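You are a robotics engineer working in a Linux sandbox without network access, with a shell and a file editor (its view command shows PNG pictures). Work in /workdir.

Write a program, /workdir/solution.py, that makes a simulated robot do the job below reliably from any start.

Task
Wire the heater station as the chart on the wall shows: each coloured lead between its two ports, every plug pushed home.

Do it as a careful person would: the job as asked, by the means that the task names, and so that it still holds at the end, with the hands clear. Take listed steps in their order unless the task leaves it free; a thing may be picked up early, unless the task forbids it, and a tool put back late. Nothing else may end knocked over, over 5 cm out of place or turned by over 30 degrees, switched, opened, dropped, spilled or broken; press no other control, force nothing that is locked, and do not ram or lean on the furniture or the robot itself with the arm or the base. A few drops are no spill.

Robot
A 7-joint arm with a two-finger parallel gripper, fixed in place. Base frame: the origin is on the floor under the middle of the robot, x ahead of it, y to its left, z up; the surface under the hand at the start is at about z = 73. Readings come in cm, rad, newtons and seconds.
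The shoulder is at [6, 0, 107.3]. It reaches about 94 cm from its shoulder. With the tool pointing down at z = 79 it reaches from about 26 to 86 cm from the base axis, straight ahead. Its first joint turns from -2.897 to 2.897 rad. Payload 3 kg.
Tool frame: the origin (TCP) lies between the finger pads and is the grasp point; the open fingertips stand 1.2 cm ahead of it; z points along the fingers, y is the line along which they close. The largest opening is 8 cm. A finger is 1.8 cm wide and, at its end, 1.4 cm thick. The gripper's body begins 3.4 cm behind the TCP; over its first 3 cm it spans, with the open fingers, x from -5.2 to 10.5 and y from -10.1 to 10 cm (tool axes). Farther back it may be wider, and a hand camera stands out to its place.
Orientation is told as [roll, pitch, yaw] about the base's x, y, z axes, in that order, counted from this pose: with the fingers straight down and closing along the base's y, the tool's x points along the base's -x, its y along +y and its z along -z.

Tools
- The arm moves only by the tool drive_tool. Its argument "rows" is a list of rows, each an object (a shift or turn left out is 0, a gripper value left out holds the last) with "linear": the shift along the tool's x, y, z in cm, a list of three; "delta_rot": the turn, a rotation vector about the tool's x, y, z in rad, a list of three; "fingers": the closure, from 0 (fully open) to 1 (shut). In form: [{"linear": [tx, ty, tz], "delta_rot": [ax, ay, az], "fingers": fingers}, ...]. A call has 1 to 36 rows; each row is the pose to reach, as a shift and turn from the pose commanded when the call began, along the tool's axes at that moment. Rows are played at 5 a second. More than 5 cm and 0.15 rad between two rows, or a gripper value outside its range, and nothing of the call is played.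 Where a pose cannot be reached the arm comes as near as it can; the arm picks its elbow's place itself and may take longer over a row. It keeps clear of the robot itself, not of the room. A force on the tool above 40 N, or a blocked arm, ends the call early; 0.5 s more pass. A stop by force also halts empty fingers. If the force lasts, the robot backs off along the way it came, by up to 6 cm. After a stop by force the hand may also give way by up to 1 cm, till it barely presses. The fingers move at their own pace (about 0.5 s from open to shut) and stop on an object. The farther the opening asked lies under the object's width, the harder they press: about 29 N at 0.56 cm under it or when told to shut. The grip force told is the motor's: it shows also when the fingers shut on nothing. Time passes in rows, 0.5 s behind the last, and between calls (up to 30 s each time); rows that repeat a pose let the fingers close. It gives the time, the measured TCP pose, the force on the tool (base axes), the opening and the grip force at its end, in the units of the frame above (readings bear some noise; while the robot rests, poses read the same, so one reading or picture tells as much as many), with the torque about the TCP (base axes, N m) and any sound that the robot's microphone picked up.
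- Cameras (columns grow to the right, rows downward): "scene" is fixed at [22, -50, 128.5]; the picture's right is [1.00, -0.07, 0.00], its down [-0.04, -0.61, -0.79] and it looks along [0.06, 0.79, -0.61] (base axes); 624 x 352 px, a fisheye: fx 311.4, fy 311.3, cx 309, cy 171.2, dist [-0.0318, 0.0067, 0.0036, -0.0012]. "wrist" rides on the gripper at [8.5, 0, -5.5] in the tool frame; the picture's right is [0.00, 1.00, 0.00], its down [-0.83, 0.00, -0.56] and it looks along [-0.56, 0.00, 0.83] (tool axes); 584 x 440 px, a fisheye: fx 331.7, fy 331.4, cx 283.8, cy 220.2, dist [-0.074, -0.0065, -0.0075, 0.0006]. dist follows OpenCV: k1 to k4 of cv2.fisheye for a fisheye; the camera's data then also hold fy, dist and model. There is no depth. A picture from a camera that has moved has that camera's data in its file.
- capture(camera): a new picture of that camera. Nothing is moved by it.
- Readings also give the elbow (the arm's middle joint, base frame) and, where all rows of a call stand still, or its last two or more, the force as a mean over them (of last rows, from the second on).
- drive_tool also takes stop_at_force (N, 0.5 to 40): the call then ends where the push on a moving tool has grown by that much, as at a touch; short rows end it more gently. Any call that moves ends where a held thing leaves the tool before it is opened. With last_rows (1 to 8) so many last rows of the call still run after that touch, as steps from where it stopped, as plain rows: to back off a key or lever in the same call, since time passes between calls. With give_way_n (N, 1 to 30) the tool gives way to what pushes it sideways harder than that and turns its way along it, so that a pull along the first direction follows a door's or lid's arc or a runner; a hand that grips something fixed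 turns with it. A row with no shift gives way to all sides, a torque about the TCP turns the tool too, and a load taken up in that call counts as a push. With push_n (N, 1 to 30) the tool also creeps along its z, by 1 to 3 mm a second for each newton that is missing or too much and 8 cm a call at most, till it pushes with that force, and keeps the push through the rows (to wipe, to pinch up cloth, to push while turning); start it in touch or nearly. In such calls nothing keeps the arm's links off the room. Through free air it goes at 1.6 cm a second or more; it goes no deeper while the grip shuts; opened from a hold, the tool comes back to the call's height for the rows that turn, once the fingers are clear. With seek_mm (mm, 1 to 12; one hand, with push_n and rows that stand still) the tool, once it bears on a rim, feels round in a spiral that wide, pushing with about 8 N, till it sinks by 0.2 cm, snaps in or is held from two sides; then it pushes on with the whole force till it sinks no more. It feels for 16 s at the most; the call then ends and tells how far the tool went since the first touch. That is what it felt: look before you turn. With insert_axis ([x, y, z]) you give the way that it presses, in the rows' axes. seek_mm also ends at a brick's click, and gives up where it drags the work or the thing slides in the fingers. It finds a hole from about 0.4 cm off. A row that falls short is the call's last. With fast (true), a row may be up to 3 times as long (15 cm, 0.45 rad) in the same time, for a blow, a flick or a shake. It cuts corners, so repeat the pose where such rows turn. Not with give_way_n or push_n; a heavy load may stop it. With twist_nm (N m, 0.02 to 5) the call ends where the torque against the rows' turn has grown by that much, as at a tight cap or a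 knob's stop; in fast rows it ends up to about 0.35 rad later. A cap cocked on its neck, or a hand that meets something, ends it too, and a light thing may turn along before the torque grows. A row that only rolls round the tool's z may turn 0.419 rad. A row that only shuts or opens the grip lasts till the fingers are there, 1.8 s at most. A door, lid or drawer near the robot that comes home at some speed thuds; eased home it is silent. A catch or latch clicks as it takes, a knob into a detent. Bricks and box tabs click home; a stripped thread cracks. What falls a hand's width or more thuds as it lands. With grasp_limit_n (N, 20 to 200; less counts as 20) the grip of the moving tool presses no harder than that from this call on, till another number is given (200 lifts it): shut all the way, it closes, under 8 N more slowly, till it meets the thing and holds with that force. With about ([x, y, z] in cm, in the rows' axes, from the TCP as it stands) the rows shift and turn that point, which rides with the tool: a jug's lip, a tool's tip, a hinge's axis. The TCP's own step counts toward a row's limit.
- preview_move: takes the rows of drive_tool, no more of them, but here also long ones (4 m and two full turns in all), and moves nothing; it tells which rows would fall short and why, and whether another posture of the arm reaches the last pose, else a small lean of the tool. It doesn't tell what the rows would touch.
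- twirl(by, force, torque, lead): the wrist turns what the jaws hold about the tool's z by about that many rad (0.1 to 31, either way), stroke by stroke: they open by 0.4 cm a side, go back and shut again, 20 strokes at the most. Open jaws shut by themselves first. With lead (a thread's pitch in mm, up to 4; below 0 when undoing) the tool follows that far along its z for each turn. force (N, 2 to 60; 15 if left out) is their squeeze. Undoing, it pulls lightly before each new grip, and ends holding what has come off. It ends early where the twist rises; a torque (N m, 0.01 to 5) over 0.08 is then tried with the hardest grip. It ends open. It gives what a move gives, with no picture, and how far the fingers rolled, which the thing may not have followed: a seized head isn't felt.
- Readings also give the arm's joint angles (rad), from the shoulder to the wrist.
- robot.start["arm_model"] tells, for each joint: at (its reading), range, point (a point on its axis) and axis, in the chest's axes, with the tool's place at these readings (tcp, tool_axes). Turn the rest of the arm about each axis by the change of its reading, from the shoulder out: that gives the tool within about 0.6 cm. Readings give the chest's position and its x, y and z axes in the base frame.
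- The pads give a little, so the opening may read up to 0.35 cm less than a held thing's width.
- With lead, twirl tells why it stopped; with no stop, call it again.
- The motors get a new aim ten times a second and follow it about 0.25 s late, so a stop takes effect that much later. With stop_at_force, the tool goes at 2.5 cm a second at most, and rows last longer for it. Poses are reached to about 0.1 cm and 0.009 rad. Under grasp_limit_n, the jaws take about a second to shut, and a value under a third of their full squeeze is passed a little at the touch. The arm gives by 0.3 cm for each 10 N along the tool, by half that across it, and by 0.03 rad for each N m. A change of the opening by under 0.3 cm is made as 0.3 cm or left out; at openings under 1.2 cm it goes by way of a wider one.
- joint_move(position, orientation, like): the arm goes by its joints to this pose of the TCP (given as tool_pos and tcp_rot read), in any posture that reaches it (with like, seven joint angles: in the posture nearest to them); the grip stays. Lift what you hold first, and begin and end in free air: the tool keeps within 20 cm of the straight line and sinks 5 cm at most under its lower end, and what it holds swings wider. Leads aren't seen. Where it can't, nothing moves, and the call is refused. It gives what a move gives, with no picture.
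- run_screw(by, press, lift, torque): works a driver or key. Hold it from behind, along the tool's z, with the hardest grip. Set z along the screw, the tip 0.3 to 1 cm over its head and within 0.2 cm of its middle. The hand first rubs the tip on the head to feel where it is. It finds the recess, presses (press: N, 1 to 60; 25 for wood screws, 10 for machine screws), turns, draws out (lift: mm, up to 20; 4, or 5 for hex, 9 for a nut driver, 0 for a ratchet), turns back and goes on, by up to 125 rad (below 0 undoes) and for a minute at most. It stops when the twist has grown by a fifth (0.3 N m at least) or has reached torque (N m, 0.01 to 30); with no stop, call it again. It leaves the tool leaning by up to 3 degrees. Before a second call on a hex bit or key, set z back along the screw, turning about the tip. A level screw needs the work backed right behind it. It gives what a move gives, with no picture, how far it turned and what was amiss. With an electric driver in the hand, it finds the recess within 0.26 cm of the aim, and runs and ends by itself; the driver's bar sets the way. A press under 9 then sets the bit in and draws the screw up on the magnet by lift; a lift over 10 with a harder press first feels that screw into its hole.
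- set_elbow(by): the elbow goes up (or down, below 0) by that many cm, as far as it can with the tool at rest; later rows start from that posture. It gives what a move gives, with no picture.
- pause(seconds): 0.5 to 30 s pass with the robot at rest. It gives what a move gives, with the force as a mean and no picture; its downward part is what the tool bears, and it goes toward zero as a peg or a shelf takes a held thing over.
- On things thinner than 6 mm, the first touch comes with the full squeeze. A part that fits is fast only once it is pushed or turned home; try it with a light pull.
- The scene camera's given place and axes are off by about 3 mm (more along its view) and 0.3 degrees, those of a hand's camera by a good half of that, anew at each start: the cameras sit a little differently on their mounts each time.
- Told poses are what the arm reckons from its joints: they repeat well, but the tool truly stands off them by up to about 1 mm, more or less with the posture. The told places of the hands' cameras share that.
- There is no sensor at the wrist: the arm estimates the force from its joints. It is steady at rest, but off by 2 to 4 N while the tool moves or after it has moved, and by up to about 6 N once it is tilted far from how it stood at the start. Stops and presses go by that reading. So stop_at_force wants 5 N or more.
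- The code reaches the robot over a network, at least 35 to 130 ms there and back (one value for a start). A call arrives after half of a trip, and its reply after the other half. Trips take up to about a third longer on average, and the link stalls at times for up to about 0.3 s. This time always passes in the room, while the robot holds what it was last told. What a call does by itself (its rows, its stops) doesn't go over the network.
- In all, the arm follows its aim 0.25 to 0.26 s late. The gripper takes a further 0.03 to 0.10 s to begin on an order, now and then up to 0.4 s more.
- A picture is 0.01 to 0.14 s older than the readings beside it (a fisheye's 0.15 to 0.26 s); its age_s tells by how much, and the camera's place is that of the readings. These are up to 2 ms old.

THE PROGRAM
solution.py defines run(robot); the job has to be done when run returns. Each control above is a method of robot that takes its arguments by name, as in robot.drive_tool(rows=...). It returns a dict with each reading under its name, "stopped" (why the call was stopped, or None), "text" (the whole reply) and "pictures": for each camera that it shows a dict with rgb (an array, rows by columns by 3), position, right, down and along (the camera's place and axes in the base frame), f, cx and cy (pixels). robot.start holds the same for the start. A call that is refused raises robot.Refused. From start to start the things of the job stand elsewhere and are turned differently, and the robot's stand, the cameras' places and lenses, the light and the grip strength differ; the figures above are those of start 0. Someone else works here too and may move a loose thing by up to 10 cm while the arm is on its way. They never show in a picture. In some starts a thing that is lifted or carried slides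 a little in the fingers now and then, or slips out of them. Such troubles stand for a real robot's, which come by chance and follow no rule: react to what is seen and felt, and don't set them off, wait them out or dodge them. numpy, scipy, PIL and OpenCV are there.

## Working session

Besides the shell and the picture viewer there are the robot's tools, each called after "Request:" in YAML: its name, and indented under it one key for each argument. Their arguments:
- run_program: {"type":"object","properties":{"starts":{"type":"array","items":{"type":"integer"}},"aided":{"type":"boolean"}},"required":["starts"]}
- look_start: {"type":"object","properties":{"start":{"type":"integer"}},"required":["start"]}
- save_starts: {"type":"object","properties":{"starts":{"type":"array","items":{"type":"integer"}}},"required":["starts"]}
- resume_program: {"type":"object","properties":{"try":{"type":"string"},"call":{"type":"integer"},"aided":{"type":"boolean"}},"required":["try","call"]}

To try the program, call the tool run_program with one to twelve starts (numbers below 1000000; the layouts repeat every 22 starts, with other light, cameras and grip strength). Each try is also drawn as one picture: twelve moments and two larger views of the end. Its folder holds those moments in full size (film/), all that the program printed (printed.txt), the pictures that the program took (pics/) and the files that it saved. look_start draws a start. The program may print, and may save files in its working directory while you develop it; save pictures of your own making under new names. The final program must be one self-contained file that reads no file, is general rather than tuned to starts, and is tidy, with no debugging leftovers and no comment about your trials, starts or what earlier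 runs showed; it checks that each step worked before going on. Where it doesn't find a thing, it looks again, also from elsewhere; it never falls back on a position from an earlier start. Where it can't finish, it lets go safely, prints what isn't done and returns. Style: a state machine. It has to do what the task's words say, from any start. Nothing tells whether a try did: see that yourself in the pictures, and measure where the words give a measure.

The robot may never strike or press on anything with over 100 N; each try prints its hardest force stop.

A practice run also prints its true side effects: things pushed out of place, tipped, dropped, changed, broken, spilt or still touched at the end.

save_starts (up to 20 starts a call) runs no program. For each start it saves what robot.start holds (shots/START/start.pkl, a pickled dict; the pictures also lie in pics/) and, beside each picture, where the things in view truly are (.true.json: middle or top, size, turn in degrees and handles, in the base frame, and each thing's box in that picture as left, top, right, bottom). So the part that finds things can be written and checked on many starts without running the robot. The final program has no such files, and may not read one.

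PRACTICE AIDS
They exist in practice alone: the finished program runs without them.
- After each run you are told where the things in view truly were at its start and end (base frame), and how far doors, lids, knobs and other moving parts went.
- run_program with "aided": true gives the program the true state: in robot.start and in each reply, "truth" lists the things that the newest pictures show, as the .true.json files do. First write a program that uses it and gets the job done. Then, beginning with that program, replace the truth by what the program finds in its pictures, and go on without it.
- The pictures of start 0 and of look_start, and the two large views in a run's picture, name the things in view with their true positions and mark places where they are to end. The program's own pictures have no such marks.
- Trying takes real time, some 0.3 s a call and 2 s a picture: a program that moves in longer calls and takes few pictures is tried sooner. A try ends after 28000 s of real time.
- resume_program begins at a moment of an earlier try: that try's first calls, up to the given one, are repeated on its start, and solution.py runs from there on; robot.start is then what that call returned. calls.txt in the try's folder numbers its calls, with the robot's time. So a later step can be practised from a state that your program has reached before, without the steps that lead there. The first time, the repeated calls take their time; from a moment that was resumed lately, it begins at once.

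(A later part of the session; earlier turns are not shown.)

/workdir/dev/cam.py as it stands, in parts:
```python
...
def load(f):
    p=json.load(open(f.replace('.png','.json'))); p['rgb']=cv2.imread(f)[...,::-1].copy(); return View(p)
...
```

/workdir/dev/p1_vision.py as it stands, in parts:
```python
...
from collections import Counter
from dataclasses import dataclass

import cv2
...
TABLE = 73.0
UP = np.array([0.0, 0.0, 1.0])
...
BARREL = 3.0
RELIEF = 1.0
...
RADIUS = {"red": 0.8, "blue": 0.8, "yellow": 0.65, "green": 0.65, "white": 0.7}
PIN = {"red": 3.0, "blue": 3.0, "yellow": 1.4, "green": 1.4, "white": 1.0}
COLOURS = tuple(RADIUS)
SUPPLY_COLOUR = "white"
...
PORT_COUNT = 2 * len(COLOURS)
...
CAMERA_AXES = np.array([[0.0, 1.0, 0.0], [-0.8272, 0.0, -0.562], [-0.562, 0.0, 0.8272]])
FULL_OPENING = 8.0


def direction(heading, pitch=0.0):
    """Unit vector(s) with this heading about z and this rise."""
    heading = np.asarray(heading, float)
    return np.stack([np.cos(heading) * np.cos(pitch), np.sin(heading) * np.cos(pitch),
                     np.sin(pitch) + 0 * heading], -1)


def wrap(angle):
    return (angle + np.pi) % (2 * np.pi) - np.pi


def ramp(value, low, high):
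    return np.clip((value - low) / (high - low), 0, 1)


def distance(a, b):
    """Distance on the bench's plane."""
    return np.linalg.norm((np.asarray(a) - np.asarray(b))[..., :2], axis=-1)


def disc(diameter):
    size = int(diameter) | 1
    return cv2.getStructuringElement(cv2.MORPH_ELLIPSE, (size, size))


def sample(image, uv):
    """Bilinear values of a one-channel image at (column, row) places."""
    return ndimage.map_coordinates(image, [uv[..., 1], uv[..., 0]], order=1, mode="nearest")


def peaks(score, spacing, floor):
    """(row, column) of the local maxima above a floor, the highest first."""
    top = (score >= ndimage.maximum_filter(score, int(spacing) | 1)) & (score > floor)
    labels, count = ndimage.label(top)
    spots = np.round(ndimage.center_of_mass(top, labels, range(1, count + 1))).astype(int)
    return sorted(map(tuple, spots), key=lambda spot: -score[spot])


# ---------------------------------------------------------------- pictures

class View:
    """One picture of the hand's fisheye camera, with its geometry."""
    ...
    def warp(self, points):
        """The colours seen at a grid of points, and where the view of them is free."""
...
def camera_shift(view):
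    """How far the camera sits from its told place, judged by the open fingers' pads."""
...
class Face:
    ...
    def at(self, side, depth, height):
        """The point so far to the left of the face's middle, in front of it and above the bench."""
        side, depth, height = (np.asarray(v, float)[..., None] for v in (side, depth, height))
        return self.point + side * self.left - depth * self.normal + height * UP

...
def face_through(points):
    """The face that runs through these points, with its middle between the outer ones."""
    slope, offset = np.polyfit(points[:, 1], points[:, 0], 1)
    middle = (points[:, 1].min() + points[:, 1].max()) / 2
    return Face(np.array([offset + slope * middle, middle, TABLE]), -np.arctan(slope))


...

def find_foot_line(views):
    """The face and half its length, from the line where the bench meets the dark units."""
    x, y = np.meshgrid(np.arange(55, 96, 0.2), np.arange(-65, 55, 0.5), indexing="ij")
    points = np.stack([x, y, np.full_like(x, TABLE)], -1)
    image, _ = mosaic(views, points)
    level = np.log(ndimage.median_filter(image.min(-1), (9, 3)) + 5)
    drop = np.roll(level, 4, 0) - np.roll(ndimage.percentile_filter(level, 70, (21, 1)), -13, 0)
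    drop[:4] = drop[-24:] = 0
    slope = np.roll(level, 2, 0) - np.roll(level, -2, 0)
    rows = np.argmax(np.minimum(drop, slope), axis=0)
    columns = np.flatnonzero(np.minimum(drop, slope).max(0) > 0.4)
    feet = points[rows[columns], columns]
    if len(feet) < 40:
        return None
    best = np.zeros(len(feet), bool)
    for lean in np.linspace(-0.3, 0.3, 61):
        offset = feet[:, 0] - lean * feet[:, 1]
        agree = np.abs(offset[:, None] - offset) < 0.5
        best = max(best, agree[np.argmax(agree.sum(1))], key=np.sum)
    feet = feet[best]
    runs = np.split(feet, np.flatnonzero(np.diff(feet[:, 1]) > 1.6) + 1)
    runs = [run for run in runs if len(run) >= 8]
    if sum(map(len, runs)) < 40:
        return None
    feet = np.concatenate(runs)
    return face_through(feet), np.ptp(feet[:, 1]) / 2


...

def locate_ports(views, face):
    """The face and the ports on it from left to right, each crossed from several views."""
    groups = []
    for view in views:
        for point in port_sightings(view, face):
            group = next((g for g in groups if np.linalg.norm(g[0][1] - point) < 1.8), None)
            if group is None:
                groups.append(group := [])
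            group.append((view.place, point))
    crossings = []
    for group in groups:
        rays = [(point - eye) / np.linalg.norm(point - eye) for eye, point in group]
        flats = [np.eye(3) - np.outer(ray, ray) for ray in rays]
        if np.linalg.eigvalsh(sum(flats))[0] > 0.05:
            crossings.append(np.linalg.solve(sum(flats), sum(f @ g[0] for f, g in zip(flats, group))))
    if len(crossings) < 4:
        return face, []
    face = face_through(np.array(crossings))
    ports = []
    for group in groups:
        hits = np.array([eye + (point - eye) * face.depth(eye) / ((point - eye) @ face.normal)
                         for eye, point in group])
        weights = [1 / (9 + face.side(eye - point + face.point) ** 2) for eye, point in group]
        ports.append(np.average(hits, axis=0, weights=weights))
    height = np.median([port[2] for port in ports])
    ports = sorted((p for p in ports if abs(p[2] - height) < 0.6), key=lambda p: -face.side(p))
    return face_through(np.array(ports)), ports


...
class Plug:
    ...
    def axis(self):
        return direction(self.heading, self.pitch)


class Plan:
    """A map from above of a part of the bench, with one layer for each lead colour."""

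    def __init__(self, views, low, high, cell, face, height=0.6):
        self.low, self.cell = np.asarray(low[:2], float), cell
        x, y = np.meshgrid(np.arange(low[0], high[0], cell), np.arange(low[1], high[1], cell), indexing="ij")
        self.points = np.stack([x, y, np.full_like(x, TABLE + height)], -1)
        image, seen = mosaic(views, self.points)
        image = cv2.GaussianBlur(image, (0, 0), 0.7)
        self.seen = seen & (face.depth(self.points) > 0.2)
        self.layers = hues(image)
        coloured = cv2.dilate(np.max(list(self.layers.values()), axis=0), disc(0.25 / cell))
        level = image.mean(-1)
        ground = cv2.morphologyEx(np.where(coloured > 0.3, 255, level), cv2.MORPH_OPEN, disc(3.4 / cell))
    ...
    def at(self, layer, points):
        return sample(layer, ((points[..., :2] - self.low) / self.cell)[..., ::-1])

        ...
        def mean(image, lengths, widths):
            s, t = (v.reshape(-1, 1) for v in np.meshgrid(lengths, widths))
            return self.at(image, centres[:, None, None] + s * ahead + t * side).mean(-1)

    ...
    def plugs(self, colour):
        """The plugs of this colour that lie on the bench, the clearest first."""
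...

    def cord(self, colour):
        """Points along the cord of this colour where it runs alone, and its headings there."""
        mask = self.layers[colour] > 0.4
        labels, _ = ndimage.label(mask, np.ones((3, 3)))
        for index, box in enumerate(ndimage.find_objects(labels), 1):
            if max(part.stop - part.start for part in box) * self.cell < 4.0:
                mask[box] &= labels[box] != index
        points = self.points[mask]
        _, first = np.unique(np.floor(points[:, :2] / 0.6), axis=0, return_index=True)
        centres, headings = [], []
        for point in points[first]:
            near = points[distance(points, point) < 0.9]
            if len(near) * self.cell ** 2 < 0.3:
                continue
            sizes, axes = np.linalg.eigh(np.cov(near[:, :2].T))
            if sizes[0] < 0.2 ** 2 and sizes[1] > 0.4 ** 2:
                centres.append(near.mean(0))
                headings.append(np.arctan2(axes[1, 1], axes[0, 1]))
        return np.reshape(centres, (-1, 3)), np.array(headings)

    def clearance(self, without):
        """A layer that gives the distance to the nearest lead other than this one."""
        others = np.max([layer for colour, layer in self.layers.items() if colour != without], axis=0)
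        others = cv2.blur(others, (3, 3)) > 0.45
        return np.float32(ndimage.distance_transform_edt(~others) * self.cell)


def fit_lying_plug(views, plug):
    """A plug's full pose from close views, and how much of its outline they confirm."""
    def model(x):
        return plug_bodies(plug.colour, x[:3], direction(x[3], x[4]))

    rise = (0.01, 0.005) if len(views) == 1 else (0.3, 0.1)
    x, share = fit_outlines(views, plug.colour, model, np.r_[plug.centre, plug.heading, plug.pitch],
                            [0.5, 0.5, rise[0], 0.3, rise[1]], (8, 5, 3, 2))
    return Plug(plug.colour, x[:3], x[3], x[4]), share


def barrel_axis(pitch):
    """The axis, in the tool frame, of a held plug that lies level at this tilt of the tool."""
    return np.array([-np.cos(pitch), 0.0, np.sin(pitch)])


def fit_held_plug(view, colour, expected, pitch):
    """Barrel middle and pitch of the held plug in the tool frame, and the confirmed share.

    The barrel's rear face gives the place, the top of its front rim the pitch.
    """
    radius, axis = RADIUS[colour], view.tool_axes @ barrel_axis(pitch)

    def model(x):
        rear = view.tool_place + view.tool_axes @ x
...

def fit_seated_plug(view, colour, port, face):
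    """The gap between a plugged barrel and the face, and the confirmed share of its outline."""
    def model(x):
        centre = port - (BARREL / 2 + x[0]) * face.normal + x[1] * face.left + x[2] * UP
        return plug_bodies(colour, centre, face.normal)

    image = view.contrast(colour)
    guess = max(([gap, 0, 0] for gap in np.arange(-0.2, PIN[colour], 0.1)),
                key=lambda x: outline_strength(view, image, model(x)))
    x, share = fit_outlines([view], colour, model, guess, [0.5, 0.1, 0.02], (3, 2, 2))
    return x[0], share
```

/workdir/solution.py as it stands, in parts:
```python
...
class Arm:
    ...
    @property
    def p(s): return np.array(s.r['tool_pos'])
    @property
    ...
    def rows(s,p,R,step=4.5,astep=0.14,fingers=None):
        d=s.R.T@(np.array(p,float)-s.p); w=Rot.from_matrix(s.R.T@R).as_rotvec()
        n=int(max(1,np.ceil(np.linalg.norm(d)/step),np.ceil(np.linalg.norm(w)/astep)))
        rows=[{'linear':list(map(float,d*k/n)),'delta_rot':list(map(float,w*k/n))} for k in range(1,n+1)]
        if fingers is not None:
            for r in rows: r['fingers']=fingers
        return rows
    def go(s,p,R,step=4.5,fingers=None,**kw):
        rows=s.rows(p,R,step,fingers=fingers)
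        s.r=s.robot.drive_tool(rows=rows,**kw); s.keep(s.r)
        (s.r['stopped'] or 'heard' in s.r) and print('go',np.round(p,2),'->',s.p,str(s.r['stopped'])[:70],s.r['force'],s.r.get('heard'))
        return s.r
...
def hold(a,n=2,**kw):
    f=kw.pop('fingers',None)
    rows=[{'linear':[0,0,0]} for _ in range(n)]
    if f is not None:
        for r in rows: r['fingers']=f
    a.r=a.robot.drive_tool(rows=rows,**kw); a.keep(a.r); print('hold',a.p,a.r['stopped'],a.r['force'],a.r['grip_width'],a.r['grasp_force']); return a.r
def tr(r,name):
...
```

View /workdir/dev/a.png

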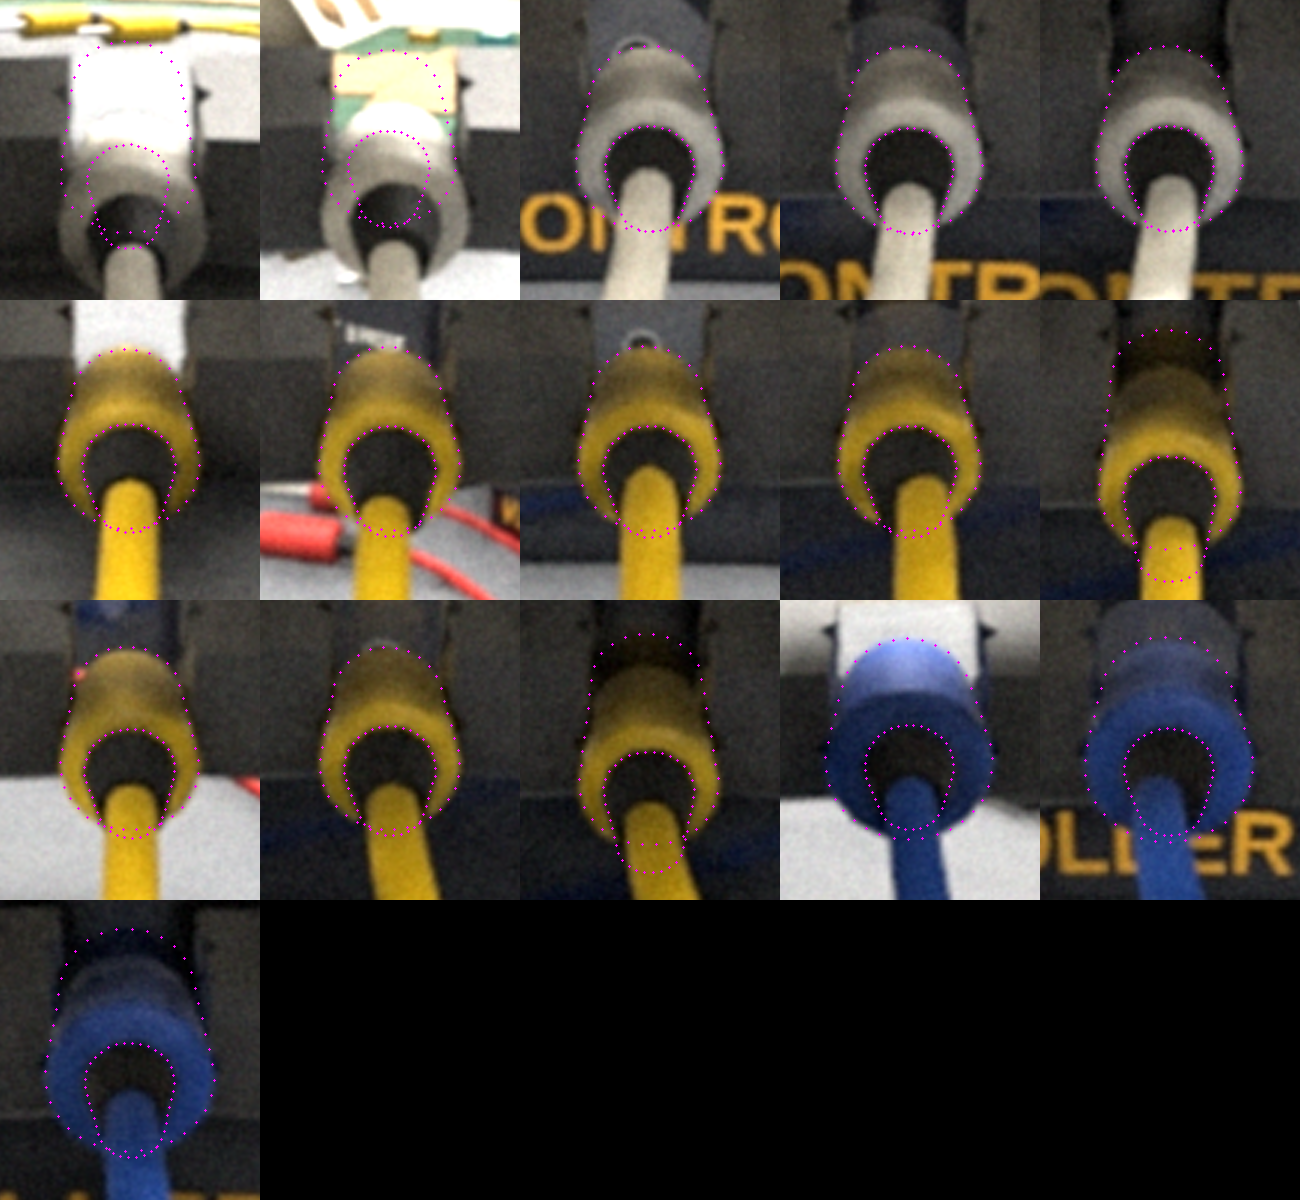

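```bash
cd /workdir/dev; cat > p2_job.py <<'E'


# ---------------------------------------------------------------- the arm

class Stopped(Exception):
    """A move did not reach its end."""


def bearing(points):
    return np.arctan2(points[..., 1], points[..., 0])


def swivel(points, headings):
    """How far the wrist is turned from the middle of its range at these headings."""
    return wrap(headings - bearing(points) - SWIVEL_MIDDLE)


@dataclass
class Pose:
    """The TCP's place, the way the hand faces, and how far the fingers lean that way."""
    place: np.ndarray
    heading: float
    tilt: float = TILT

    @property
    def axes(self):
        return Rotation.from_euler("ZY", [self.heading, -self.tilt]).as_matrix() @ DOWNWARD

    @property
    def values(self):
        heading = bearing(self.place) + SWIVEL_MIDDLE + swivel(self.place, self.heading)
        return np.r_[self.place, heading, self.tilt]

    def moved(self, shift):
        return Pose(self.place + shift, self.heading, self.tilt)

    def at_height(self, height):
        return self.moved((TABLE + height - self.place[2]) * UP)

    def in_reach(self):
        along = self.axes[:, 2]
        outward = direction(bearing(self.place))
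        outward -= (outward @ along) * along
        wrist = self.place - 21 * along - 8.8 * outward / np.linalg.norm(outward)
        return (abs(swivel(self.place, self.heading)) < SWIVEL_RANGE
                and distance(self.place, 0) > 31 and np.linalg.norm(wrist - SHOULDER) < 70)


class Arm:
    """Moves to poses in the base frame and keeps the latest reading."""

    def __init__(self, robot):
        self.robot, self.reading = robot, robot.start
        self.closed = self.clicked = False

    @property
    def place(self):
        return np.array(self.reading["tool_pos"], float)

    @property
    def axes(self):
        return Rotation.from_euler("xyz", self.reading["tcp_rot"]).as_matrix() @ DOWNWARD

    @property
    def pose(self):
        axes = self.axes
        return Pose(self.place, np.arctan2(-axes[0, 1], axes[1, 1]), np.arcsin(-axes[2, 0]))

    @property
    def width(self):
        return self.reading["grip_width"]

    @property
    def holding(self):
        return self.closed and self.width > EMPTY_WIDTH

    def path(self, poses, step, turn):
        """The way through these poses in short even steps."""
        path, last = [], self.pose.values
        for pose in poses:
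            change = pose.values - last
            count = int(max(np.linalg.norm(change[:3]) / step, np.linalg.norm(change[3:]) / turn)) + 1
            path += [last + change * (k + 1) / count for k in range(count)]
            last = path[-1]
        return [Pose(values[:3], *values[3:]) for values in path]

    def rows(self, path):
        back = self.axes.T
        return [{"linear": (back @ (pose.place - self.place)).tolist(),
                 "delta_rot": Rotation.from_matrix(back @ pose.axes).as_rotvec().tolist()} for pose in path]

    def drive(self, rows, **options):
        self.reading = self.robot.drive_tool(rows=rows, **options)
        self.clicked |= any(word in str(self.reading.get("heard")) for word in ("snap", "click"))
        return not self.reading["stopped"]

    def can_follow(self, *poses):
        rows = self.rows(self.path(poses, 25.0, 0.6))
        return "would fall short" not in self.robot.preview_move(rows=rows[:MAX_ROWS])["text"]

    def move(self, *poses, step=4.0, turn=0.12, **options):
        path = self.path(poses, step, turn)
        while path:
            part = list(takewhile(lambda pose: abs(pose.heading - path[0].heading) < 2.6, path[:MAX_ROWS]))
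            path = path[len(part):]
            if not self.drive(self.rows(part), **options):
                raise Stopped(self.reading["stopped"])
        if np.linalg.norm(self.place - poses[-1].place) > 2.0:
            raise Stopped("the arm fell short of its aim")

    def nudge(self, shift):
        """Shift the tool a little, and return the force on it once it rests."""
        shift = self.axes.T @ shift
        self.drive([{"linear": (part * shift).tolist()} for part in (0.5, 1, 1, 1)])
        return np.array(self.reading.get("mean force", self.reading["force"]), float)

    def open(self, opening):
        self.closed = False
        self.drive([{"fingers": 1 - opening / FULL_OPENING}] * 3)

    def close(self):
        self.closed = True
        self.drive([{"fingers": 1.0}] * 4)

    def unwind(self):
        """Take up the posture of the start again if the arm has drifted from it."""
        usual = np.array(self.robot.start["joint angles"])
        if np.abs(self.reading["joint angles"] - usual)[[2, 4]].max() > 0.7:
            with suppress(self.robot.Refused):
                self.reading = self.robot.joint_move(position=self.reading["tool_pos"],
                                                     orientation=self.reading["tcp_rot"], like=usual.tolist())


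# ---------------------------------------------------------------- choosing holds and places

@dataclass
class Station:
    """The ports from left to right, the colour wanted in each, and those that are filled."""
    face: Face
    ports: list
    colours: tuple = ()
    filled: set = field(default_factory=set)

    @property
    def half(self):
        return self.face.side(self.ports[0])

    def ports_of(self, colour):
        return [index for index, wanted in enumerate(self.colours) if wanted == colour]

    def open_ports(self, colour):
        return [index for index in self.ports_of(colour) if index not in self.filled]

    def anchor(self, colour):
        """The port that this lead is tied to, if any."""
        return next((self.ports[index] for index in self.ports_of(colour) if index in self.filled), None)

    def drop(self, colour):
        """How far this lead hangs down from the hand, judged by the span it is cut for."""
        return distance(*(self.ports[index] for index in self.ports_of(colour))) + SPARE_LENGTH

    def room(self, pose):
        """The hand's least distance from the units, the seated plugs and the bench's ends."""
        points = pose.place + HAND @ pose.axes.T
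        sides, depths = self.face.side(points), self.face.depth(points)
        for index in self.filled:
            depths = depths - (BARREL + 2 * RELIEF) * (np.abs(sides - self.face.side(self.ports[index])) < 2.5)
        return min(depths.min(), self.half + BENCH_MARGIN - np.abs(sides).max())

    def handy(self, points, depth):
        """Whether plugs could be picked up at these points, so far from the face at least."""
        depths = self.face.depth(points)
        return ((depths > depth) & (depths < WORK_DEPTH) & (distance(points, 0) > 37)
                & (np.abs(self.face.side(points)) < self.half + BENCH_MARGIN - 11))


@dataclass
class Hold:
    """A way to take a lead: by a plug, or by the cord if there is none."""
    colour: str
    pose: Pose
    plug: Plug
    forward: bool
    cost: float

    @property
    def ready(self):
        """Whether the plug would point ahead, so that it can be plugged in."""
        return self.plug is not None and self.forward


def plug_pose(plug, forward):
    height = max(plug.centre[2] - TABLE - RADIUS[plug.colour] - 0.15, 0) + PLUG_GRIP_HEIGHT
    place = plug.centre - GRIP_SETBACK * plug.axis * forward
    return Pose(place, plug.heading + np.pi * (not forward)).at_height(height)


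class Bench:
    """The loose leads as a plan shows them."""

    def __init__(self, plan, station):
        self.plan, self.station = plan, station
        self.plugs = {c: plan.plugs(c)[:len(station.open_ports(c))] for c in COLOURS}
        self.spots = {c: plan.spots(c) for c in COLOURS}

    def crowds(self, colour):
        """Whether this lead lies where the loops of wired leads would bury it."""
        face = self.station.face
        centres = np.reshape([plug.centre for plug in self.plugs[colour]], (-1, 3))
        return (face.depth(centres) < FRONT_DEPTH - 3).any() or (face.depth(self.spots[colour]) < 12).sum() > 30

    def finger_room(self, pose, colour, plug):
        """The fingers' least distance from all that they are not meant to close on."""
        frame = np.array([direction(pose.heading), direction(pose.heading + np.pi / 2)])
        bodies = [other.body for plugs in self.plugs.values() for other in plugs if other is not plug]
        foreign = np.concatenate([self.spots[c] for c in COLOURS if c != colour] + bodies)
        if plug is not None:
            foreign = foreign[distance(foreign[:, None], plug.pin).min(1) > 0.6]
        ahead, across = np.abs((foreign - pose.place) @ frame.T - [0.4, 0]).T
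        room = np.maximum(ahead - 0.9, across - GRIP_OPENING / 2 - FINGER).min(initial=3.0)
        ahead, across = np.abs((self.spots[colour] - pose.place) @ frame.T - [0.4, 0]).T
        beside = np.abs(across - (GRIP_OPENING + FINGER) / 2) - FINGER / 2
        return min(room, np.maximum(ahead - 0.9, beside)[across > 1.15].min(initial=3.0))

    def hold(self, colour, pose, plug, forward, cost):
        """The hold at this pose if the hand has room for it."""
        room = self.station.room(pose)
        if room < 0.5 or not pose.in_reach():
            return None
        fingers = self.finger_room(pose, colour, plug)
        if fingers < 0.15:
            return None
        turn = abs(swivel(pose.place, pose.heading))
        cost += 2 * ramp(room, 3, 0) + 3 * ramp(fingers, 1.2, 0) + 2 * ramp(turn, 2.2, SWIVEL_RANGE)
        return Hold(colour, pose, plug, forward, cost)

    def plug_holds(self, colour):
        holds = [self.hold(colour, plug_pose(plug, forward), plug, forward, 3.0 * (not forward))
                 for plug in self.plugs[colour] for forward in (True, False)]
        return sorted(filter(None, holds), key=lambda hold: hold.cost)

    def cord_holds(self, colour):
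        """Holds on the cord; those near a plug come first, as they unfold the lead."""
        holds, tied = [], self.station.anchor(colour) is not None
        for point, along in zip(*self.plan.cord(colour)):
            plug = min(self.plugs[colour], key=lambda p: distance(p.centre, point), default=None)
            away = distance(plug.centre, point) if plug else 0.0
            if tied and (away > 12 or self.station.face.depth(point) < 10 and plug is None):
                continue
            for skew, flip in product((0.0, -0.25, 0.25, -0.5, 0.5), (0.0, np.pi)):
                ahead = direction(along + skew + flip)
                pose = Pose(point + 0.2 * ahead, along + skew + flip).at_height(CORD_GRIP_HEIGHT)
                forward = plug is None or (plug.centre - point) @ ahead > 0
                holds.append(self.hold(colour, pose, None, forward, 10 + 0.25 * abs(away - 6) + 3 * abs(skew)))
        return sorted(filter(None, holds), key=lambda hold: hold.cost)

    def crowding(self, colour, points, reach):
        """How near other leads come to each point, from 0 (farther than reach) to 1."""
        return ramp(self.plan.at(self.plan.clearance(colour), points), reach, 0) ** 2

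    def lane(self, colour):
        """The right end and the left end of a free strip to lay this lead on."""
        station, length = self.station, self.station.drop(colour)
        side, depth, heading = (v.ravel() for v in np.meshgrid(
            np.arange(-50, 50, 2.5), np.arange(FRONT_DEPTH, WORK_DEPTH, 1.5), np.radians(np.arange(60, 121, 6))))
        steps = np.linspace(-0.5, 0.5, 25)[:, None] * length
        lanes = station.face.at(side, depth, 0)[:, None] + steps * direction(heading + station.face.heading)[:, None]
        crowding = self.crowding(colour, lanes, 7.0)
        cost = (crowding.mean(1) + 0.5 * crowding[:, [0, 1, 2, -3, -2, -1]].mean(1)
                + 5 * (~station.handy(lanes, FRONT_DEPTH)).mean(1) + 0.002 * np.abs(side - station.face.side(
                    np.mean([station.ports[index] for index in station.ports_of(colour)], axis=0))))
        return lanes[np.argmin(cost)][[0, -1]]

    def landing(self, colour, port, reach):
        """A free spot so far from a port for the loose plug, and its heading from the port."""
        headings = self.station.face.heading + np.radians(np.arange(110, 221, 3))
        steps = np.linspace(0.5, 1.12, 14)[:, None] * reach
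        lines = np.r_[port[:2], TABLE] + steps * direction(headings)[:, None]
        spots = lines[:, -3]
        turns = np.abs(swivel(spots, headings))
        crowding = self.crowding(colour, lines, 7.0)
        cost = (0.3 * crowding.mean(1) + crowding[:, -5:].mean(1) + ramp(turns, 1.9, 2.9)
                + 5 * (~self.station.handy(lines[:, -5:-1], min(FRONT_DEPTH, 0.6 * reach))).mean(1)
                + 0.1 * np.abs(headings - np.radians(150)))
        best = np.argmin(cost)
        return spots[best], headings[best]


# ---------------------------------------------------------------- the job

class State(Enum):
    CALIBRATE = auto()
    FIND_PORTS = auto()
    READ_CHART = auto()
    SURVEY = auto()
    GRASP = auto()
    LAY_ASIDE = auto()
    CARRY = auto()
    AIM = auto()
    PUSH = auto()
    RELEASE = auto()
    CHECK_PORT = auto()
    INSPECT = auto()
    RECOVER = auto()
    FINISH = auto()
    DONE = auto()


class Job:
    """The state machine; each state is the method of its name and returns the next state."""

    def __init__(self, robot):
        self.robot, self.arm = robot, Arm(robot)
        self.shift, self.balance = np.zeros(3), np.ones(3)
        self.station = self.bench = self.hold = None
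        self.port = None            # index of the port that is being filled
        self.grip = None            # the held barrel's middle in the tool frame, and its pitch
        self.tries = Counter()
        self.failed = []            # holds that did not work
        self.inspected = False

    def run(self):
        state = State.CALIBRATE
        while state is not State.DONE:
            try:
                state = getattr(self, state.name.lower())()
            except (Stopped, self.robot.Refused) as trouble:
                print(f"{state.name} was cut short: {trouble}")
                state = State.RECOVER if self.again("trouble", MAX_TROUBLES) else State.FINISH

    def again(self, what, limit):
        """Count one more try at something, and tell whether it is within the limit."""
        self.tries[what] += 1
        return self.tries[what] <= limit

    def look(self, *poses):
        if poses:
            self.arm.move(*poses)
        picture = self.robot.capture(camera="wrist")["pictures"]["wrist"]
        return View(picture, self.shift, self.balance, self.arm.width)

    def before(self, side, depth, height, tilt=TILT):
        """The pose that faces the units from this place."""
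        face = self.station.face
        return Pose(face.at(side, depth, height), face.heading, tilt)

    def calibrate(self):
        """Find the hand camera's true place and its colour cast."""
        self.arm.open(FULL_OPENING)
        views = [self.look(Pose(np.array([54.0, y, TABLE + 31]), 0.0, SURVEY_TILT)) for y in (-15, 0, 15)]
        self.shift = np.median([camera_shift(view) for view in views], axis=0)
        x, y = np.meshgrid(np.arange(40.0, 62), np.arange(-25.0, 25))
        colours, free = views[1].warp(np.stack([x, y, np.full_like(x, TABLE)], -1))
        grey = np.median(colours[free], axis=0)
        self.balance = grey / grey.mean()
        return State.FIND_PORTS

    def find_ports(self):
        """Find the line of the units from above, then their ports from close by."""
        if not self.again("ports", 4):
            return State.FINISH
        offset = LOOK_OFFSETS[self.tries["ports"] - 1]
        found = find_foot_line([self.look(Pose(np.array([54.0 - offset, y + offset, TABLE + 31]), 0.0, SURVEY_TILT))
                                for y in (28, 0, -28)])
        if found is None:
            return State.FIND_PORTS
        face, half = found
        poses = [Pose(face.at(side + offset, 9 + abs(offset) / 2, 10), face.heading)
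                 for side in np.linspace(-max(half, 36), max(half, 36), 9)]
        face, ports = locate_ports([self.look(pose) for pose in poses], face)
        self.arm.move(Pose(face.at(half, 22, 30), face.heading))
        if len(ports) != PORT_COUNT:
            return State.FIND_PORTS
        self.station = Station(face, ports)
        return State.READ_CHART

    def read_chart(self):
        """Read the chart until two views agree."""
        readings = Counter()
        for offset, tilt in product(LOOK_OFFSETS, (0.65, 0.8)):
            view = self.look(self.before(offset, 13 + abs(offset) / 2, 34, tilt))
            colours = read_chart(view, self.station.face)
            readings[colours] += 1
            if colours and readings[colours] == 2:
                self.station.colours = colours
                print("The chart shows, from left to right:", ", ".join(colours))
                return State.SURVEY
        return State.FINISH

    def unfinished(self):
        """The leads still to wire: inner ones first, the supply lead last."""
        station = self.station
        return sorted((c for c in COLOURS if station.open_ports(c) and self.tries[c] < MAX_PICKS),
                      key=lambda c: (station.anchor(c) is None, c == SUPPLY_COLOUR, round(station.drop(c) / 5)))

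    def look_over_bench(self, offset):
        station, face = self.station, self.station.face
        self.arm.move(self.arm.pose.at_height(max(self.arm.place[2] - TABLE, 14)))
        sides = np.array([-1, 0, 1]) * station.half * np.copysign(1, -face.side(self.arm.place)) + 2 * offset
        poses = [self.before(side, 26 + offset, 31, SURVEY_TILT) for side in sides]
        self.arm.move(poses[0])
        self.arm.open(FULL_OPENING)
        views = [self.look(), self.look(poses[1])]
        self.arm.unwind()
        views.append(self.look(poses[2]))
        reach = station.half + BENCH_MARGIN
        corners = face.at([-reach, reach, -reach, reach], [0, 0, WORK_DEPTH + 7, WORK_DEPTH + 7], 0)
        return Bench(Plan(views, corners.min(0), corners.max(0), 0.1, face), station)

    def best_hold(self, holds):
        """The first of these holds that has not failed before and that the arm can get to."""
        def fresh(hold):
            return sum(distance(hold.pose.place, old.place) < 1.5 and abs(wrap(hold.pose.heading - old.heading)) < 0.7
                       for old in self.failed) < 2

        for hold in list(filter(fresh, holds))[:12]:
            if self.arm.can_follow(*self.approach(hold.pose), hold.pose):
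                return hold
            self.failed += [hold.pose] * 2
        return None

    def approach(self, pose):
        """The way from above the bench to a pose that overlooks this one."""
        face, above = self.station.face, pose.moved(HOVER * UP)
        side = np.clip(face.side(pose.place), -self.station.half - 5, self.station.half + 5)
        return Pose(face.at(side, max(face.depth(pose.place), 18), 27), pose.heading), above

    def survey(self):
        """Look over the bench and choose what to pick up, and for what."""
        colours = self.unfinished()
        if not colours:
            return State.INSPECT
        colour, station = colours[0], self.station
        self.bench = bench = self.look_over_bench(LOOK_OFFSETS[self.tries["misses"] % len(LOOK_OFFSETS)])
        self.port = self.hold = None
        if station.anchor(colour) is None:
            in_the_way = [c for c in colours[1:] if bench.crowds(c) and self.tries[c, "aside"] < 3]
            self.hold = self.best_hold(sorted((hold for c in in_the_way for hold in bench.plug_holds(c)
                                               or bench.cord_holds(c)), key=lambda hold: hold.cost))
        if self.hold is None:
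            self.hold = self.best_hold(hold for hold in bench.plug_holds(colour) if hold.ready)
            self.port = station.open_ports(colour)[-1] if self.hold else None
        if self.hold is None and (bench.plugs[colour] or self.tries["misses"] % 2):
            self.hold = self.best_hold(bench.plug_holds(colour) + bench.cord_holds(colour))
        if self.hold is None:
            self.tries.update(["misses", colour])
            return State.SURVEY
        self.tries[self.hold.colour] += 1
        return State.GRASP

    def confirm_hold(self):
        """Look at the chosen hold from close by; return it corrected, or None if it is gone."""
        hold = self.hold
        upper = self.look(*self.approach(hold.pose))
        plan = Plan([upper], hold.pose.place - 11, hold.pose.place + 11, 0.06, self.station.face,
                    RADIUS[hold.colour] if hold.plug else CORD_RADIUS)
        near = Bench(plan, self.station)
        holds = [new for new in (near.plug_holds if hold.plug else near.cord_holds)(hold.colour)
                 if distance(new.pose.place, hold.pose.place) < 2
                 and abs(wrap(new.pose.heading - hold.pose.heading)) < 0.4]
        if not holds:
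            return None
        new = holds[0]
        self.arm.open(GRIP_OPENING)
        self.arm.move(new.pose.moved(3.5 * UP), stop_at_force=GUARD)
        if new.plug is None:
            return Hold(hold.colour, new.pose, None, hold.forward, new.cost)
        plug, share = fit_lying_plug([upper, self.look()], new.plug)
        if share < 0.4 or distance(plug.centre, new.plug.centre) > 1.5:
            return None
        return Hold(hold.colour, plug_pose(plug, new.forward), plug, new.forward, new.cost)

    def sink_to(self, pose):
        """Go down to a pose at the bench, the last bit by feel; tell how far above it the hand stays."""
        arm = self.arm
        arm.move(pose.moved(1.6 * UP), step=0.5, stop_at_force=GUARD)
        rest = arm.nudge(np.zeros(3))
        for height in (1.2, 0.8, 0.5, 0.2, 0.0):
            push = (arm.nudge(pose.place + height * UP - arm.place) - rest)[2]
            if push > 6:
                arm.nudge(0.02 * push * UP)
                break
        return arm.place[2] - pose.place[2]

    def grasp(self):
        """Close on the chosen plug or cord, and check the width."""
        arm = self.arm
        self.failed.append(self.hold.pose)
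        hold = self.confirm_hold()
        if hold is None:
            print(f"The {self.hold.colour} lead is not as it was seen from above.")
            return State.SURVEY
        self.hold = hold
        if self.sink_to(hold.pose) > 0.45:
            print(f"Something is in the way of the fingers at the {hold.colour} lead.")
            return State.SURVEY
        arm.close()
        if not (self.has_plug() if hold.plug else EMPTY_WIDTH < arm.width < 0.9):
            print(f"The fingers missed the {hold.colour} lead.")
            arm.open(GRIP_OPENING)
            return State.SURVEY
        self.failed.pop()
        if self.port is None:
            return State.LAY_ASIDE
        self.grip = arm.axes.T @ (hold.plug.centre - arm.place) * [1, 0, 1], TILT - hold.plug.pitch
        return State.CARRY

    def has_plug(self):
        return -0.35 < self.arm.width - 2 * RADIUS[self.hold.colour] < 0.1

    def hoist(self, goal):
        """Lift the held lead until it hangs free, and bring it over a goal."""
        arm, start = self.arm, self.arm.pose
        spots = self.bench.spots[self.hold.colour]
        middle = (start.place + np.median(spots, axis=0)) / 2 if len(spots) else start.place
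        middle = middle * np.clip(distance(middle, 0), 42, 62) / distance(middle, 0)
        heading = bearing(middle) + SWIVEL_MIDDLE + 0.7 * swivel(start.place, start.heading)
        clear = start.moved(6 * UP - 2 * self.station.face.normal)
        for height in np.arange(min(self.station.drop(self.hold.colour) + 3, MAX_LIFT), 14, -5):
            top, there = Pose(middle, heading).at_height(height), goal.at_height(height)
            if arm.can_follow(clear, top, there):
                break
        arm.move(clear, top, stop_at_force=GUARD)
        arm.move(there, step=1.6, turn=0.08)

    def lift_tied(self, anchor):
        """Lift the loose end of a tied lead off the bench, giving it slack."""
        start = self.arm.pose
        slack = (anchor - start.place) * ramp(distance(anchor, start.place), 18, 30) * 0.1
        return start.moved(6 * UP + slack * [1, 1, 0] - self.station.face.normal)

    def lay_aside(self):
        """Lay the held lead out straight where it can be picked up by its plugs."""
        arm, hold = self.arm, self.hold
        anchor, turn = self.station.anchor(hold.colour), np.pi * (not hold.forward)
        self.port = None
        self.tries[hold.colour, "aside"] += 1
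        if anchor is None:
            start, end = self.bench.lane(hold.colour)[::1 if hold.forward else -1]
            way = bearing(end - start)
            self.hoist(Pose(start + HANG_OFFSET * direction(way), way + turn))
            down = Pose(end, way + turn)
            arm.move(down.at_height(6), step=1.6)
        else:
            reach = self.station.drop(hold.colour) - (7 if hold.plug else 14)
            spot, way = self.bench.landing(hold.colour, anchor, reach)
            down = Pose(spot, way + turn)
            near = down.moved(-6 * direction(way)).at_height(12)
            arm.move(self.lift_tied(anchor), near, down.at_height(6), stop_at_force=GUARD)
        self.put_down(down)
        return State.SURVEY

    def put_down(self, pose):
        with suppress(Stopped):
            self.arm.move(pose.at_height(PLUG_GRIP_HEIGHT + 0.7), step=0.4, stop_at_force=GUARD)
        self.arm.open(GRIP_OPENING)

    def carry(self):
        """Bring the held plug before its port; a loose other end is laid on a free spot."""
        arm, station, face = self.arm, self.station, self.station.face
        colour, port = self.hold.colour, self.station.ports[self.port]
        anchor = station.anchor(colour)

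        def passing(heading):
            turn = abs(Pose(port, heading).values[3] - face.heading)
            return Pose(face.at(face.side(port), 9 + 4.2 * turn, 10 + turn), heading)

        if anchor is None:
            spot, way = self.bench.landing(colour, port, station.drop(colour) - 5)
            self.hoist(Pose(spot - HANG_OFFSET * direction(way), way + np.pi))
            arm.move(passing(way + np.pi), passing(face.heading), step=1.6, turn=0.08)
        else:
            heading = bearing(port) + SWIVEL_MIDDLE + np.clip(
                arm.pose.values[3] - bearing(port) - SWIVEL_MIDDLE, -2.3, 2.3)
            arm.move(self.lift_tied(anchor), passing(heading), passing(face.heading), stop_at_force=GUARD)
        self.tries["aims"] = 0
        return State.AIM

    def plug_in_pose(self, gap):
        """The pose that puts the held plug on its port's axis, with the barrel so far off the face."""
        face, (centre, pitch) = self.station.face, self.grip
        pose = Pose(self.station.ports[self.port] - (gap + BARREL / 2) * face.normal, face.heading, pitch)
        return pose.moved(-pose.axes @ centre)

    def gap(self):
        """How far the held barrel is off the face."""
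        return self.station.face.depth(self.arm.place + self.arm.axes @ self.grip[0]) - BARREL / 2

    def aim(self):
        """Measure how the plug sits in the fingers, and line it up with the port."""
        arm, colour = self.arm, self.hold.colour
        if not self.has_plug() or not self.again("aims", 3):
            return State.RECOVER
        self.grip = self.grip[0], np.clip(self.grip[1], *PITCH_RANGE)
        arm.move(self.plug_in_pose(PIN[colour] + 1.5 + 0.7 * self.tries["aims"]), stop_at_force=GUARD)
        centre, pitch, share = fit_held_plug(self.look(), colour, *self.grip)
        if share < 0.55:
            return State.AIM
        if abs(pitch - self.grip[1]) < 0.04:
            turned, pitch = pitch, (pitch + self.grip[1]) / 2
            centre = centre + BARREL / 2 * (barrel_axis(pitch) - barrel_axis(turned))
        ahead, lower = centre @ barrel_axis(pitch), centre @ barrel_axis(pitch + np.pi / 2)
        if not (PITCH_RANGE[0] <= pitch <= PITCH_RANGE[1] and -0.05 < ahead < 1.5 and lower < 1.4):
            print(f"The {colour} plug sits badly in the fingers.")
            return State.RECOVER
        self.grip = centre * [1, 0, 1], pitch
        arm.move(self.plug_in_pose(PIN[colour] + 1.0), step=0.5)
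        arm.move(self.plug_in_pose(PIN[colour] + 0.5))
        return State.PUSH

    def push(self):
        """Push the plug in step by step until it snaps home; feel for the hole if it meets the rim."""
        arm, normal, pin = self.arm, self.station.face.normal, PIN[self.hold.colour]
        rest, push, sought = arm.nudge(np.zeros(3)), 0.0, False
        arm.clicked = False
        while push < (SEAT_FORCE if arm.clicked else PUSH_FORCE) and self.gap() > -0.7 and self.has_plug():
            if push > RIM_FORCE and self.gap() > pin - 0.35:
                if sought:
                    break
                sought = True
                arm.drive([{"linear": [0, 0, 0]}] * 3, push_n=15, seek_mm=5, insert_axis=(arm.axes.T @ normal).tolist())
            push = (rest - arm.nudge(np.clip((PUSH_FORCE + 2 - push) / 80, 0.08, 0.3) * normal)) @ normal
            if arm.reading["stopped"]:
                break
        if arm.clicked or self.gap() < pin / 2 or not self.has_plug():
            arm.nudge(-0.012 * max(push, 0) * normal)
            return State.RELEASE
        print(f"The {self.hold.colour} plug did not enter its port.")
        arm.move(arm.pose.moved((self.gap() - pin - 2) * normal), step=0.5)
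        return State.AIM

    def release(self):
        """Let go of the plug and rise clear of it."""
        arm = self.arm
        arm.open(GRIP_OPENING)
        arm.move(arm.pose.moved(5 * UP - 0.7 * self.station.face.normal), step=1.0)
        return State.CHECK_PORT

    def seated_gap(self, index):
        """How far the plug in this port stands off the face, or None if none is seen there."""
        station = self.station
        port, colour = station.ports[index], station.colours[index]
        for side, depth in ((0, 3.5), (1.5, 6), (-1.5, 5)):
            view = self.look(self.before(station.face.side(port) + side, depth, 13))
            gap, share = fit_seated_plug(view, colour, port, station.face)
            if share > 0.45:
                return gap
        return None

    def check_port(self):
        """See that the plug is home; if it stands proud, take it again for another push."""
        arm, station = self.arm, self.station
        colour, gap = station.colours[self.port], self.seated_gap(self.port)
        if gap is None:
            print(f"No {colour} plug is in port {self.port + 1}.")
            station.filled.discard(self.port)
            return State.SURVEY
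        station.filled.add(self.port)
        if (gap < HOME_GAP and arm.clicked) or not self.again(("push", self.port), 2):
            return State.SURVEY
        arm.open(GRIP_OPENING)
        self.grip = 0.8 * barrel_axis(TILT) + 0.6 * barrel_axis(TILT + np.pi / 2), TILT
        self.hold = Hold(colour, self.plug_in_pose(gap), None, True, 0.0)
        arm.move(self.hold.pose.moved(5 * UP))
        arm.move(self.hold.pose, step=0.4, stop_at_force=GUARD)
        arm.close()
        return State.PUSH

    def inspect(self):
        """Look at every plug once more, since later work may have pulled at it."""
        for index in sorted(self.station.filled):
            gap = self.seated_gap(index)
            if (gap is None or gap > HOME_GAP) and self.again(("inspect", index), 2):
                self.port, self.arm.clicked = index, False
                return State.CHECK_PORT
            if gap is None or gap > HOME_GAP:
                self.station.filled.discard(index)
        return State.FINISH

    def recover(self):
        """After any trouble: set down what is held, get clear, and look afresh."""
        arm = self.arm
        if arm.holding and self.port is not None and self.station.face.depth(arm.place) < 3 + PIN[self.hold.colour] - 1:
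            return State.RELEASE
        if arm.holding and self.port is not None:
            return State.LAY_ASIDE
        self.let_go()
        if self.station is None:
            return State.FIND_PORTS
        return State.SURVEY if self.station.colours else State.READ_CHART

    def let_go(self):
        """Set down whatever is held and rise from the bench."""
        arm = self.arm
        if arm.holding:
            self.put_down(arm.pose)
        arm.open(max(arm.width, GRIP_OPENING))
        arm.move(arm.pose.at_height(max(arm.place[2] - TABLE, 14)), step=2.0)

    def finish(self):
        """Bring the hand clear and say what is not done."""
        with suppress(Stopped, self.robot.Refused):
            self.let_go()
            self.arm.move(Pose(np.array(self.robot.start["tool_pos"]), 0.0, 0.0))
        if self.station is None:
            print("Not done: the ports were not found, so nothing is wired.")
        elif not self.station.colours:
            print("Not done: the chart could not be read, so nothing is wired.")
        else:
            missing = [f"the {colour} plug is not home in port {index + 1} from the left"
                       for index, colour in enumerate(self.station.colours) if index not in self.station.filled]
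            print("Not done: " + "; ".join(missing) + "." if missing else "All leads are wired as the chart shows.")
        return State.DONE


def run(robot):
    Job(robot).run()
E
python - <<'E'
s=open('p1_vision.py').read()
s=s.replace('''from dataclasses import dataclass
''','''from contextlib import suppress
from dataclasses import dataclass, field
from enum import Enum, auto
from itertools import product, takewhile
''')
s=s.replace('''FULL_OPENING = 8.0
''','''FULL_OPENING = 8.0

# The arm and the hand.
DOWNWARD = np.diag([-1.0, 1.0, -1.0])
SHOULDER = np.array([6.0, 0.0, 107.3])
SWIVEL_MIDDLE, SWIVEL_RANGE = np.radians([45.0, 158.0])
MAX_ROWS = 36
FINGER = 1.4
# Outer points of the hand in the tool frame: fingers, body, its box, camera and wrist.
HAND = np.array([(-0.9, y, 1.2) for y in (-2.9, 0, 2.9)]
                + [(x, y, -3.4) for x in (-2.4, 2.4) for y in np.linspace(-10.1, 10.1, 9)]
                + [(-5.2, y, -4.7) for y in (-4, 0, 4)]
                + [(10.5, y, z) for y in (-4.5, 0, 4.5) for z in (-3.4, -8)] + [(6, 0, -21)])

# How leads are held. The fingers lean forward, with the camera looking along the plug.
TILT = np.radians(20.0)
SURVEY_TILT = np.radians(-8.0)
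PITCH_RANGE = np.radians([13.0, 31.0])
GRIP_OPENING = 2.8
GRIP_SETBACK = 0.5
PLUG_GRIP_HEIGHT = 1.58
CORD_GRIP_HEIGHT = 1.51
EMPTY_WIDTH = 0.1
HOVER = 12.0

# How leads hang, and the room that they are given on the bench.
CORD_RADIUS = 0.2
SPARE_LENGTH = 24.0
HANG_OFFSET = 9.0
MAX_LIFT = 59.0
FRONT_DEPTH = 24.0
WORK_DEPTH = 44.0
BENCH_MARGIN = 26.0

GUARD = 10.0
RIM_FORCE = 8.0
SEAT_FORCE = 14.0
PUSH_FORCE = 30.0
HOME_GAP = 0.3

LOOK_OFFSETS = (0.0, 4.0, -4.0, 7.0)
MAX_PICKS = 16
MAX_TROUBLES = 40
''')
s=s.replace('''        return direction(self.heading, self.pitch)

''','''        return direction(self.heading, self.pitch)

    @property
    def pin(self):
        """Points along the pin."""
        return self.centre + (BARREL / 2 + np.linspace(0, PIN[self.colour], 8))[:, None] * self.axis

    @property
    def body(self):
        """Points that cover the whole plug as seen from above."""
        places = [(s, t * RADIUS[self.colour]) for s in np.linspace(-BARREL / 2, BARREL / 2, 7) for t in (-1, 0, 1)]
        places += [(s, t) for s in np.arange(-BARREL / 2 - RELIEF, BARREL / 2 + PIN[self.colour] + 0.1, 0.5)
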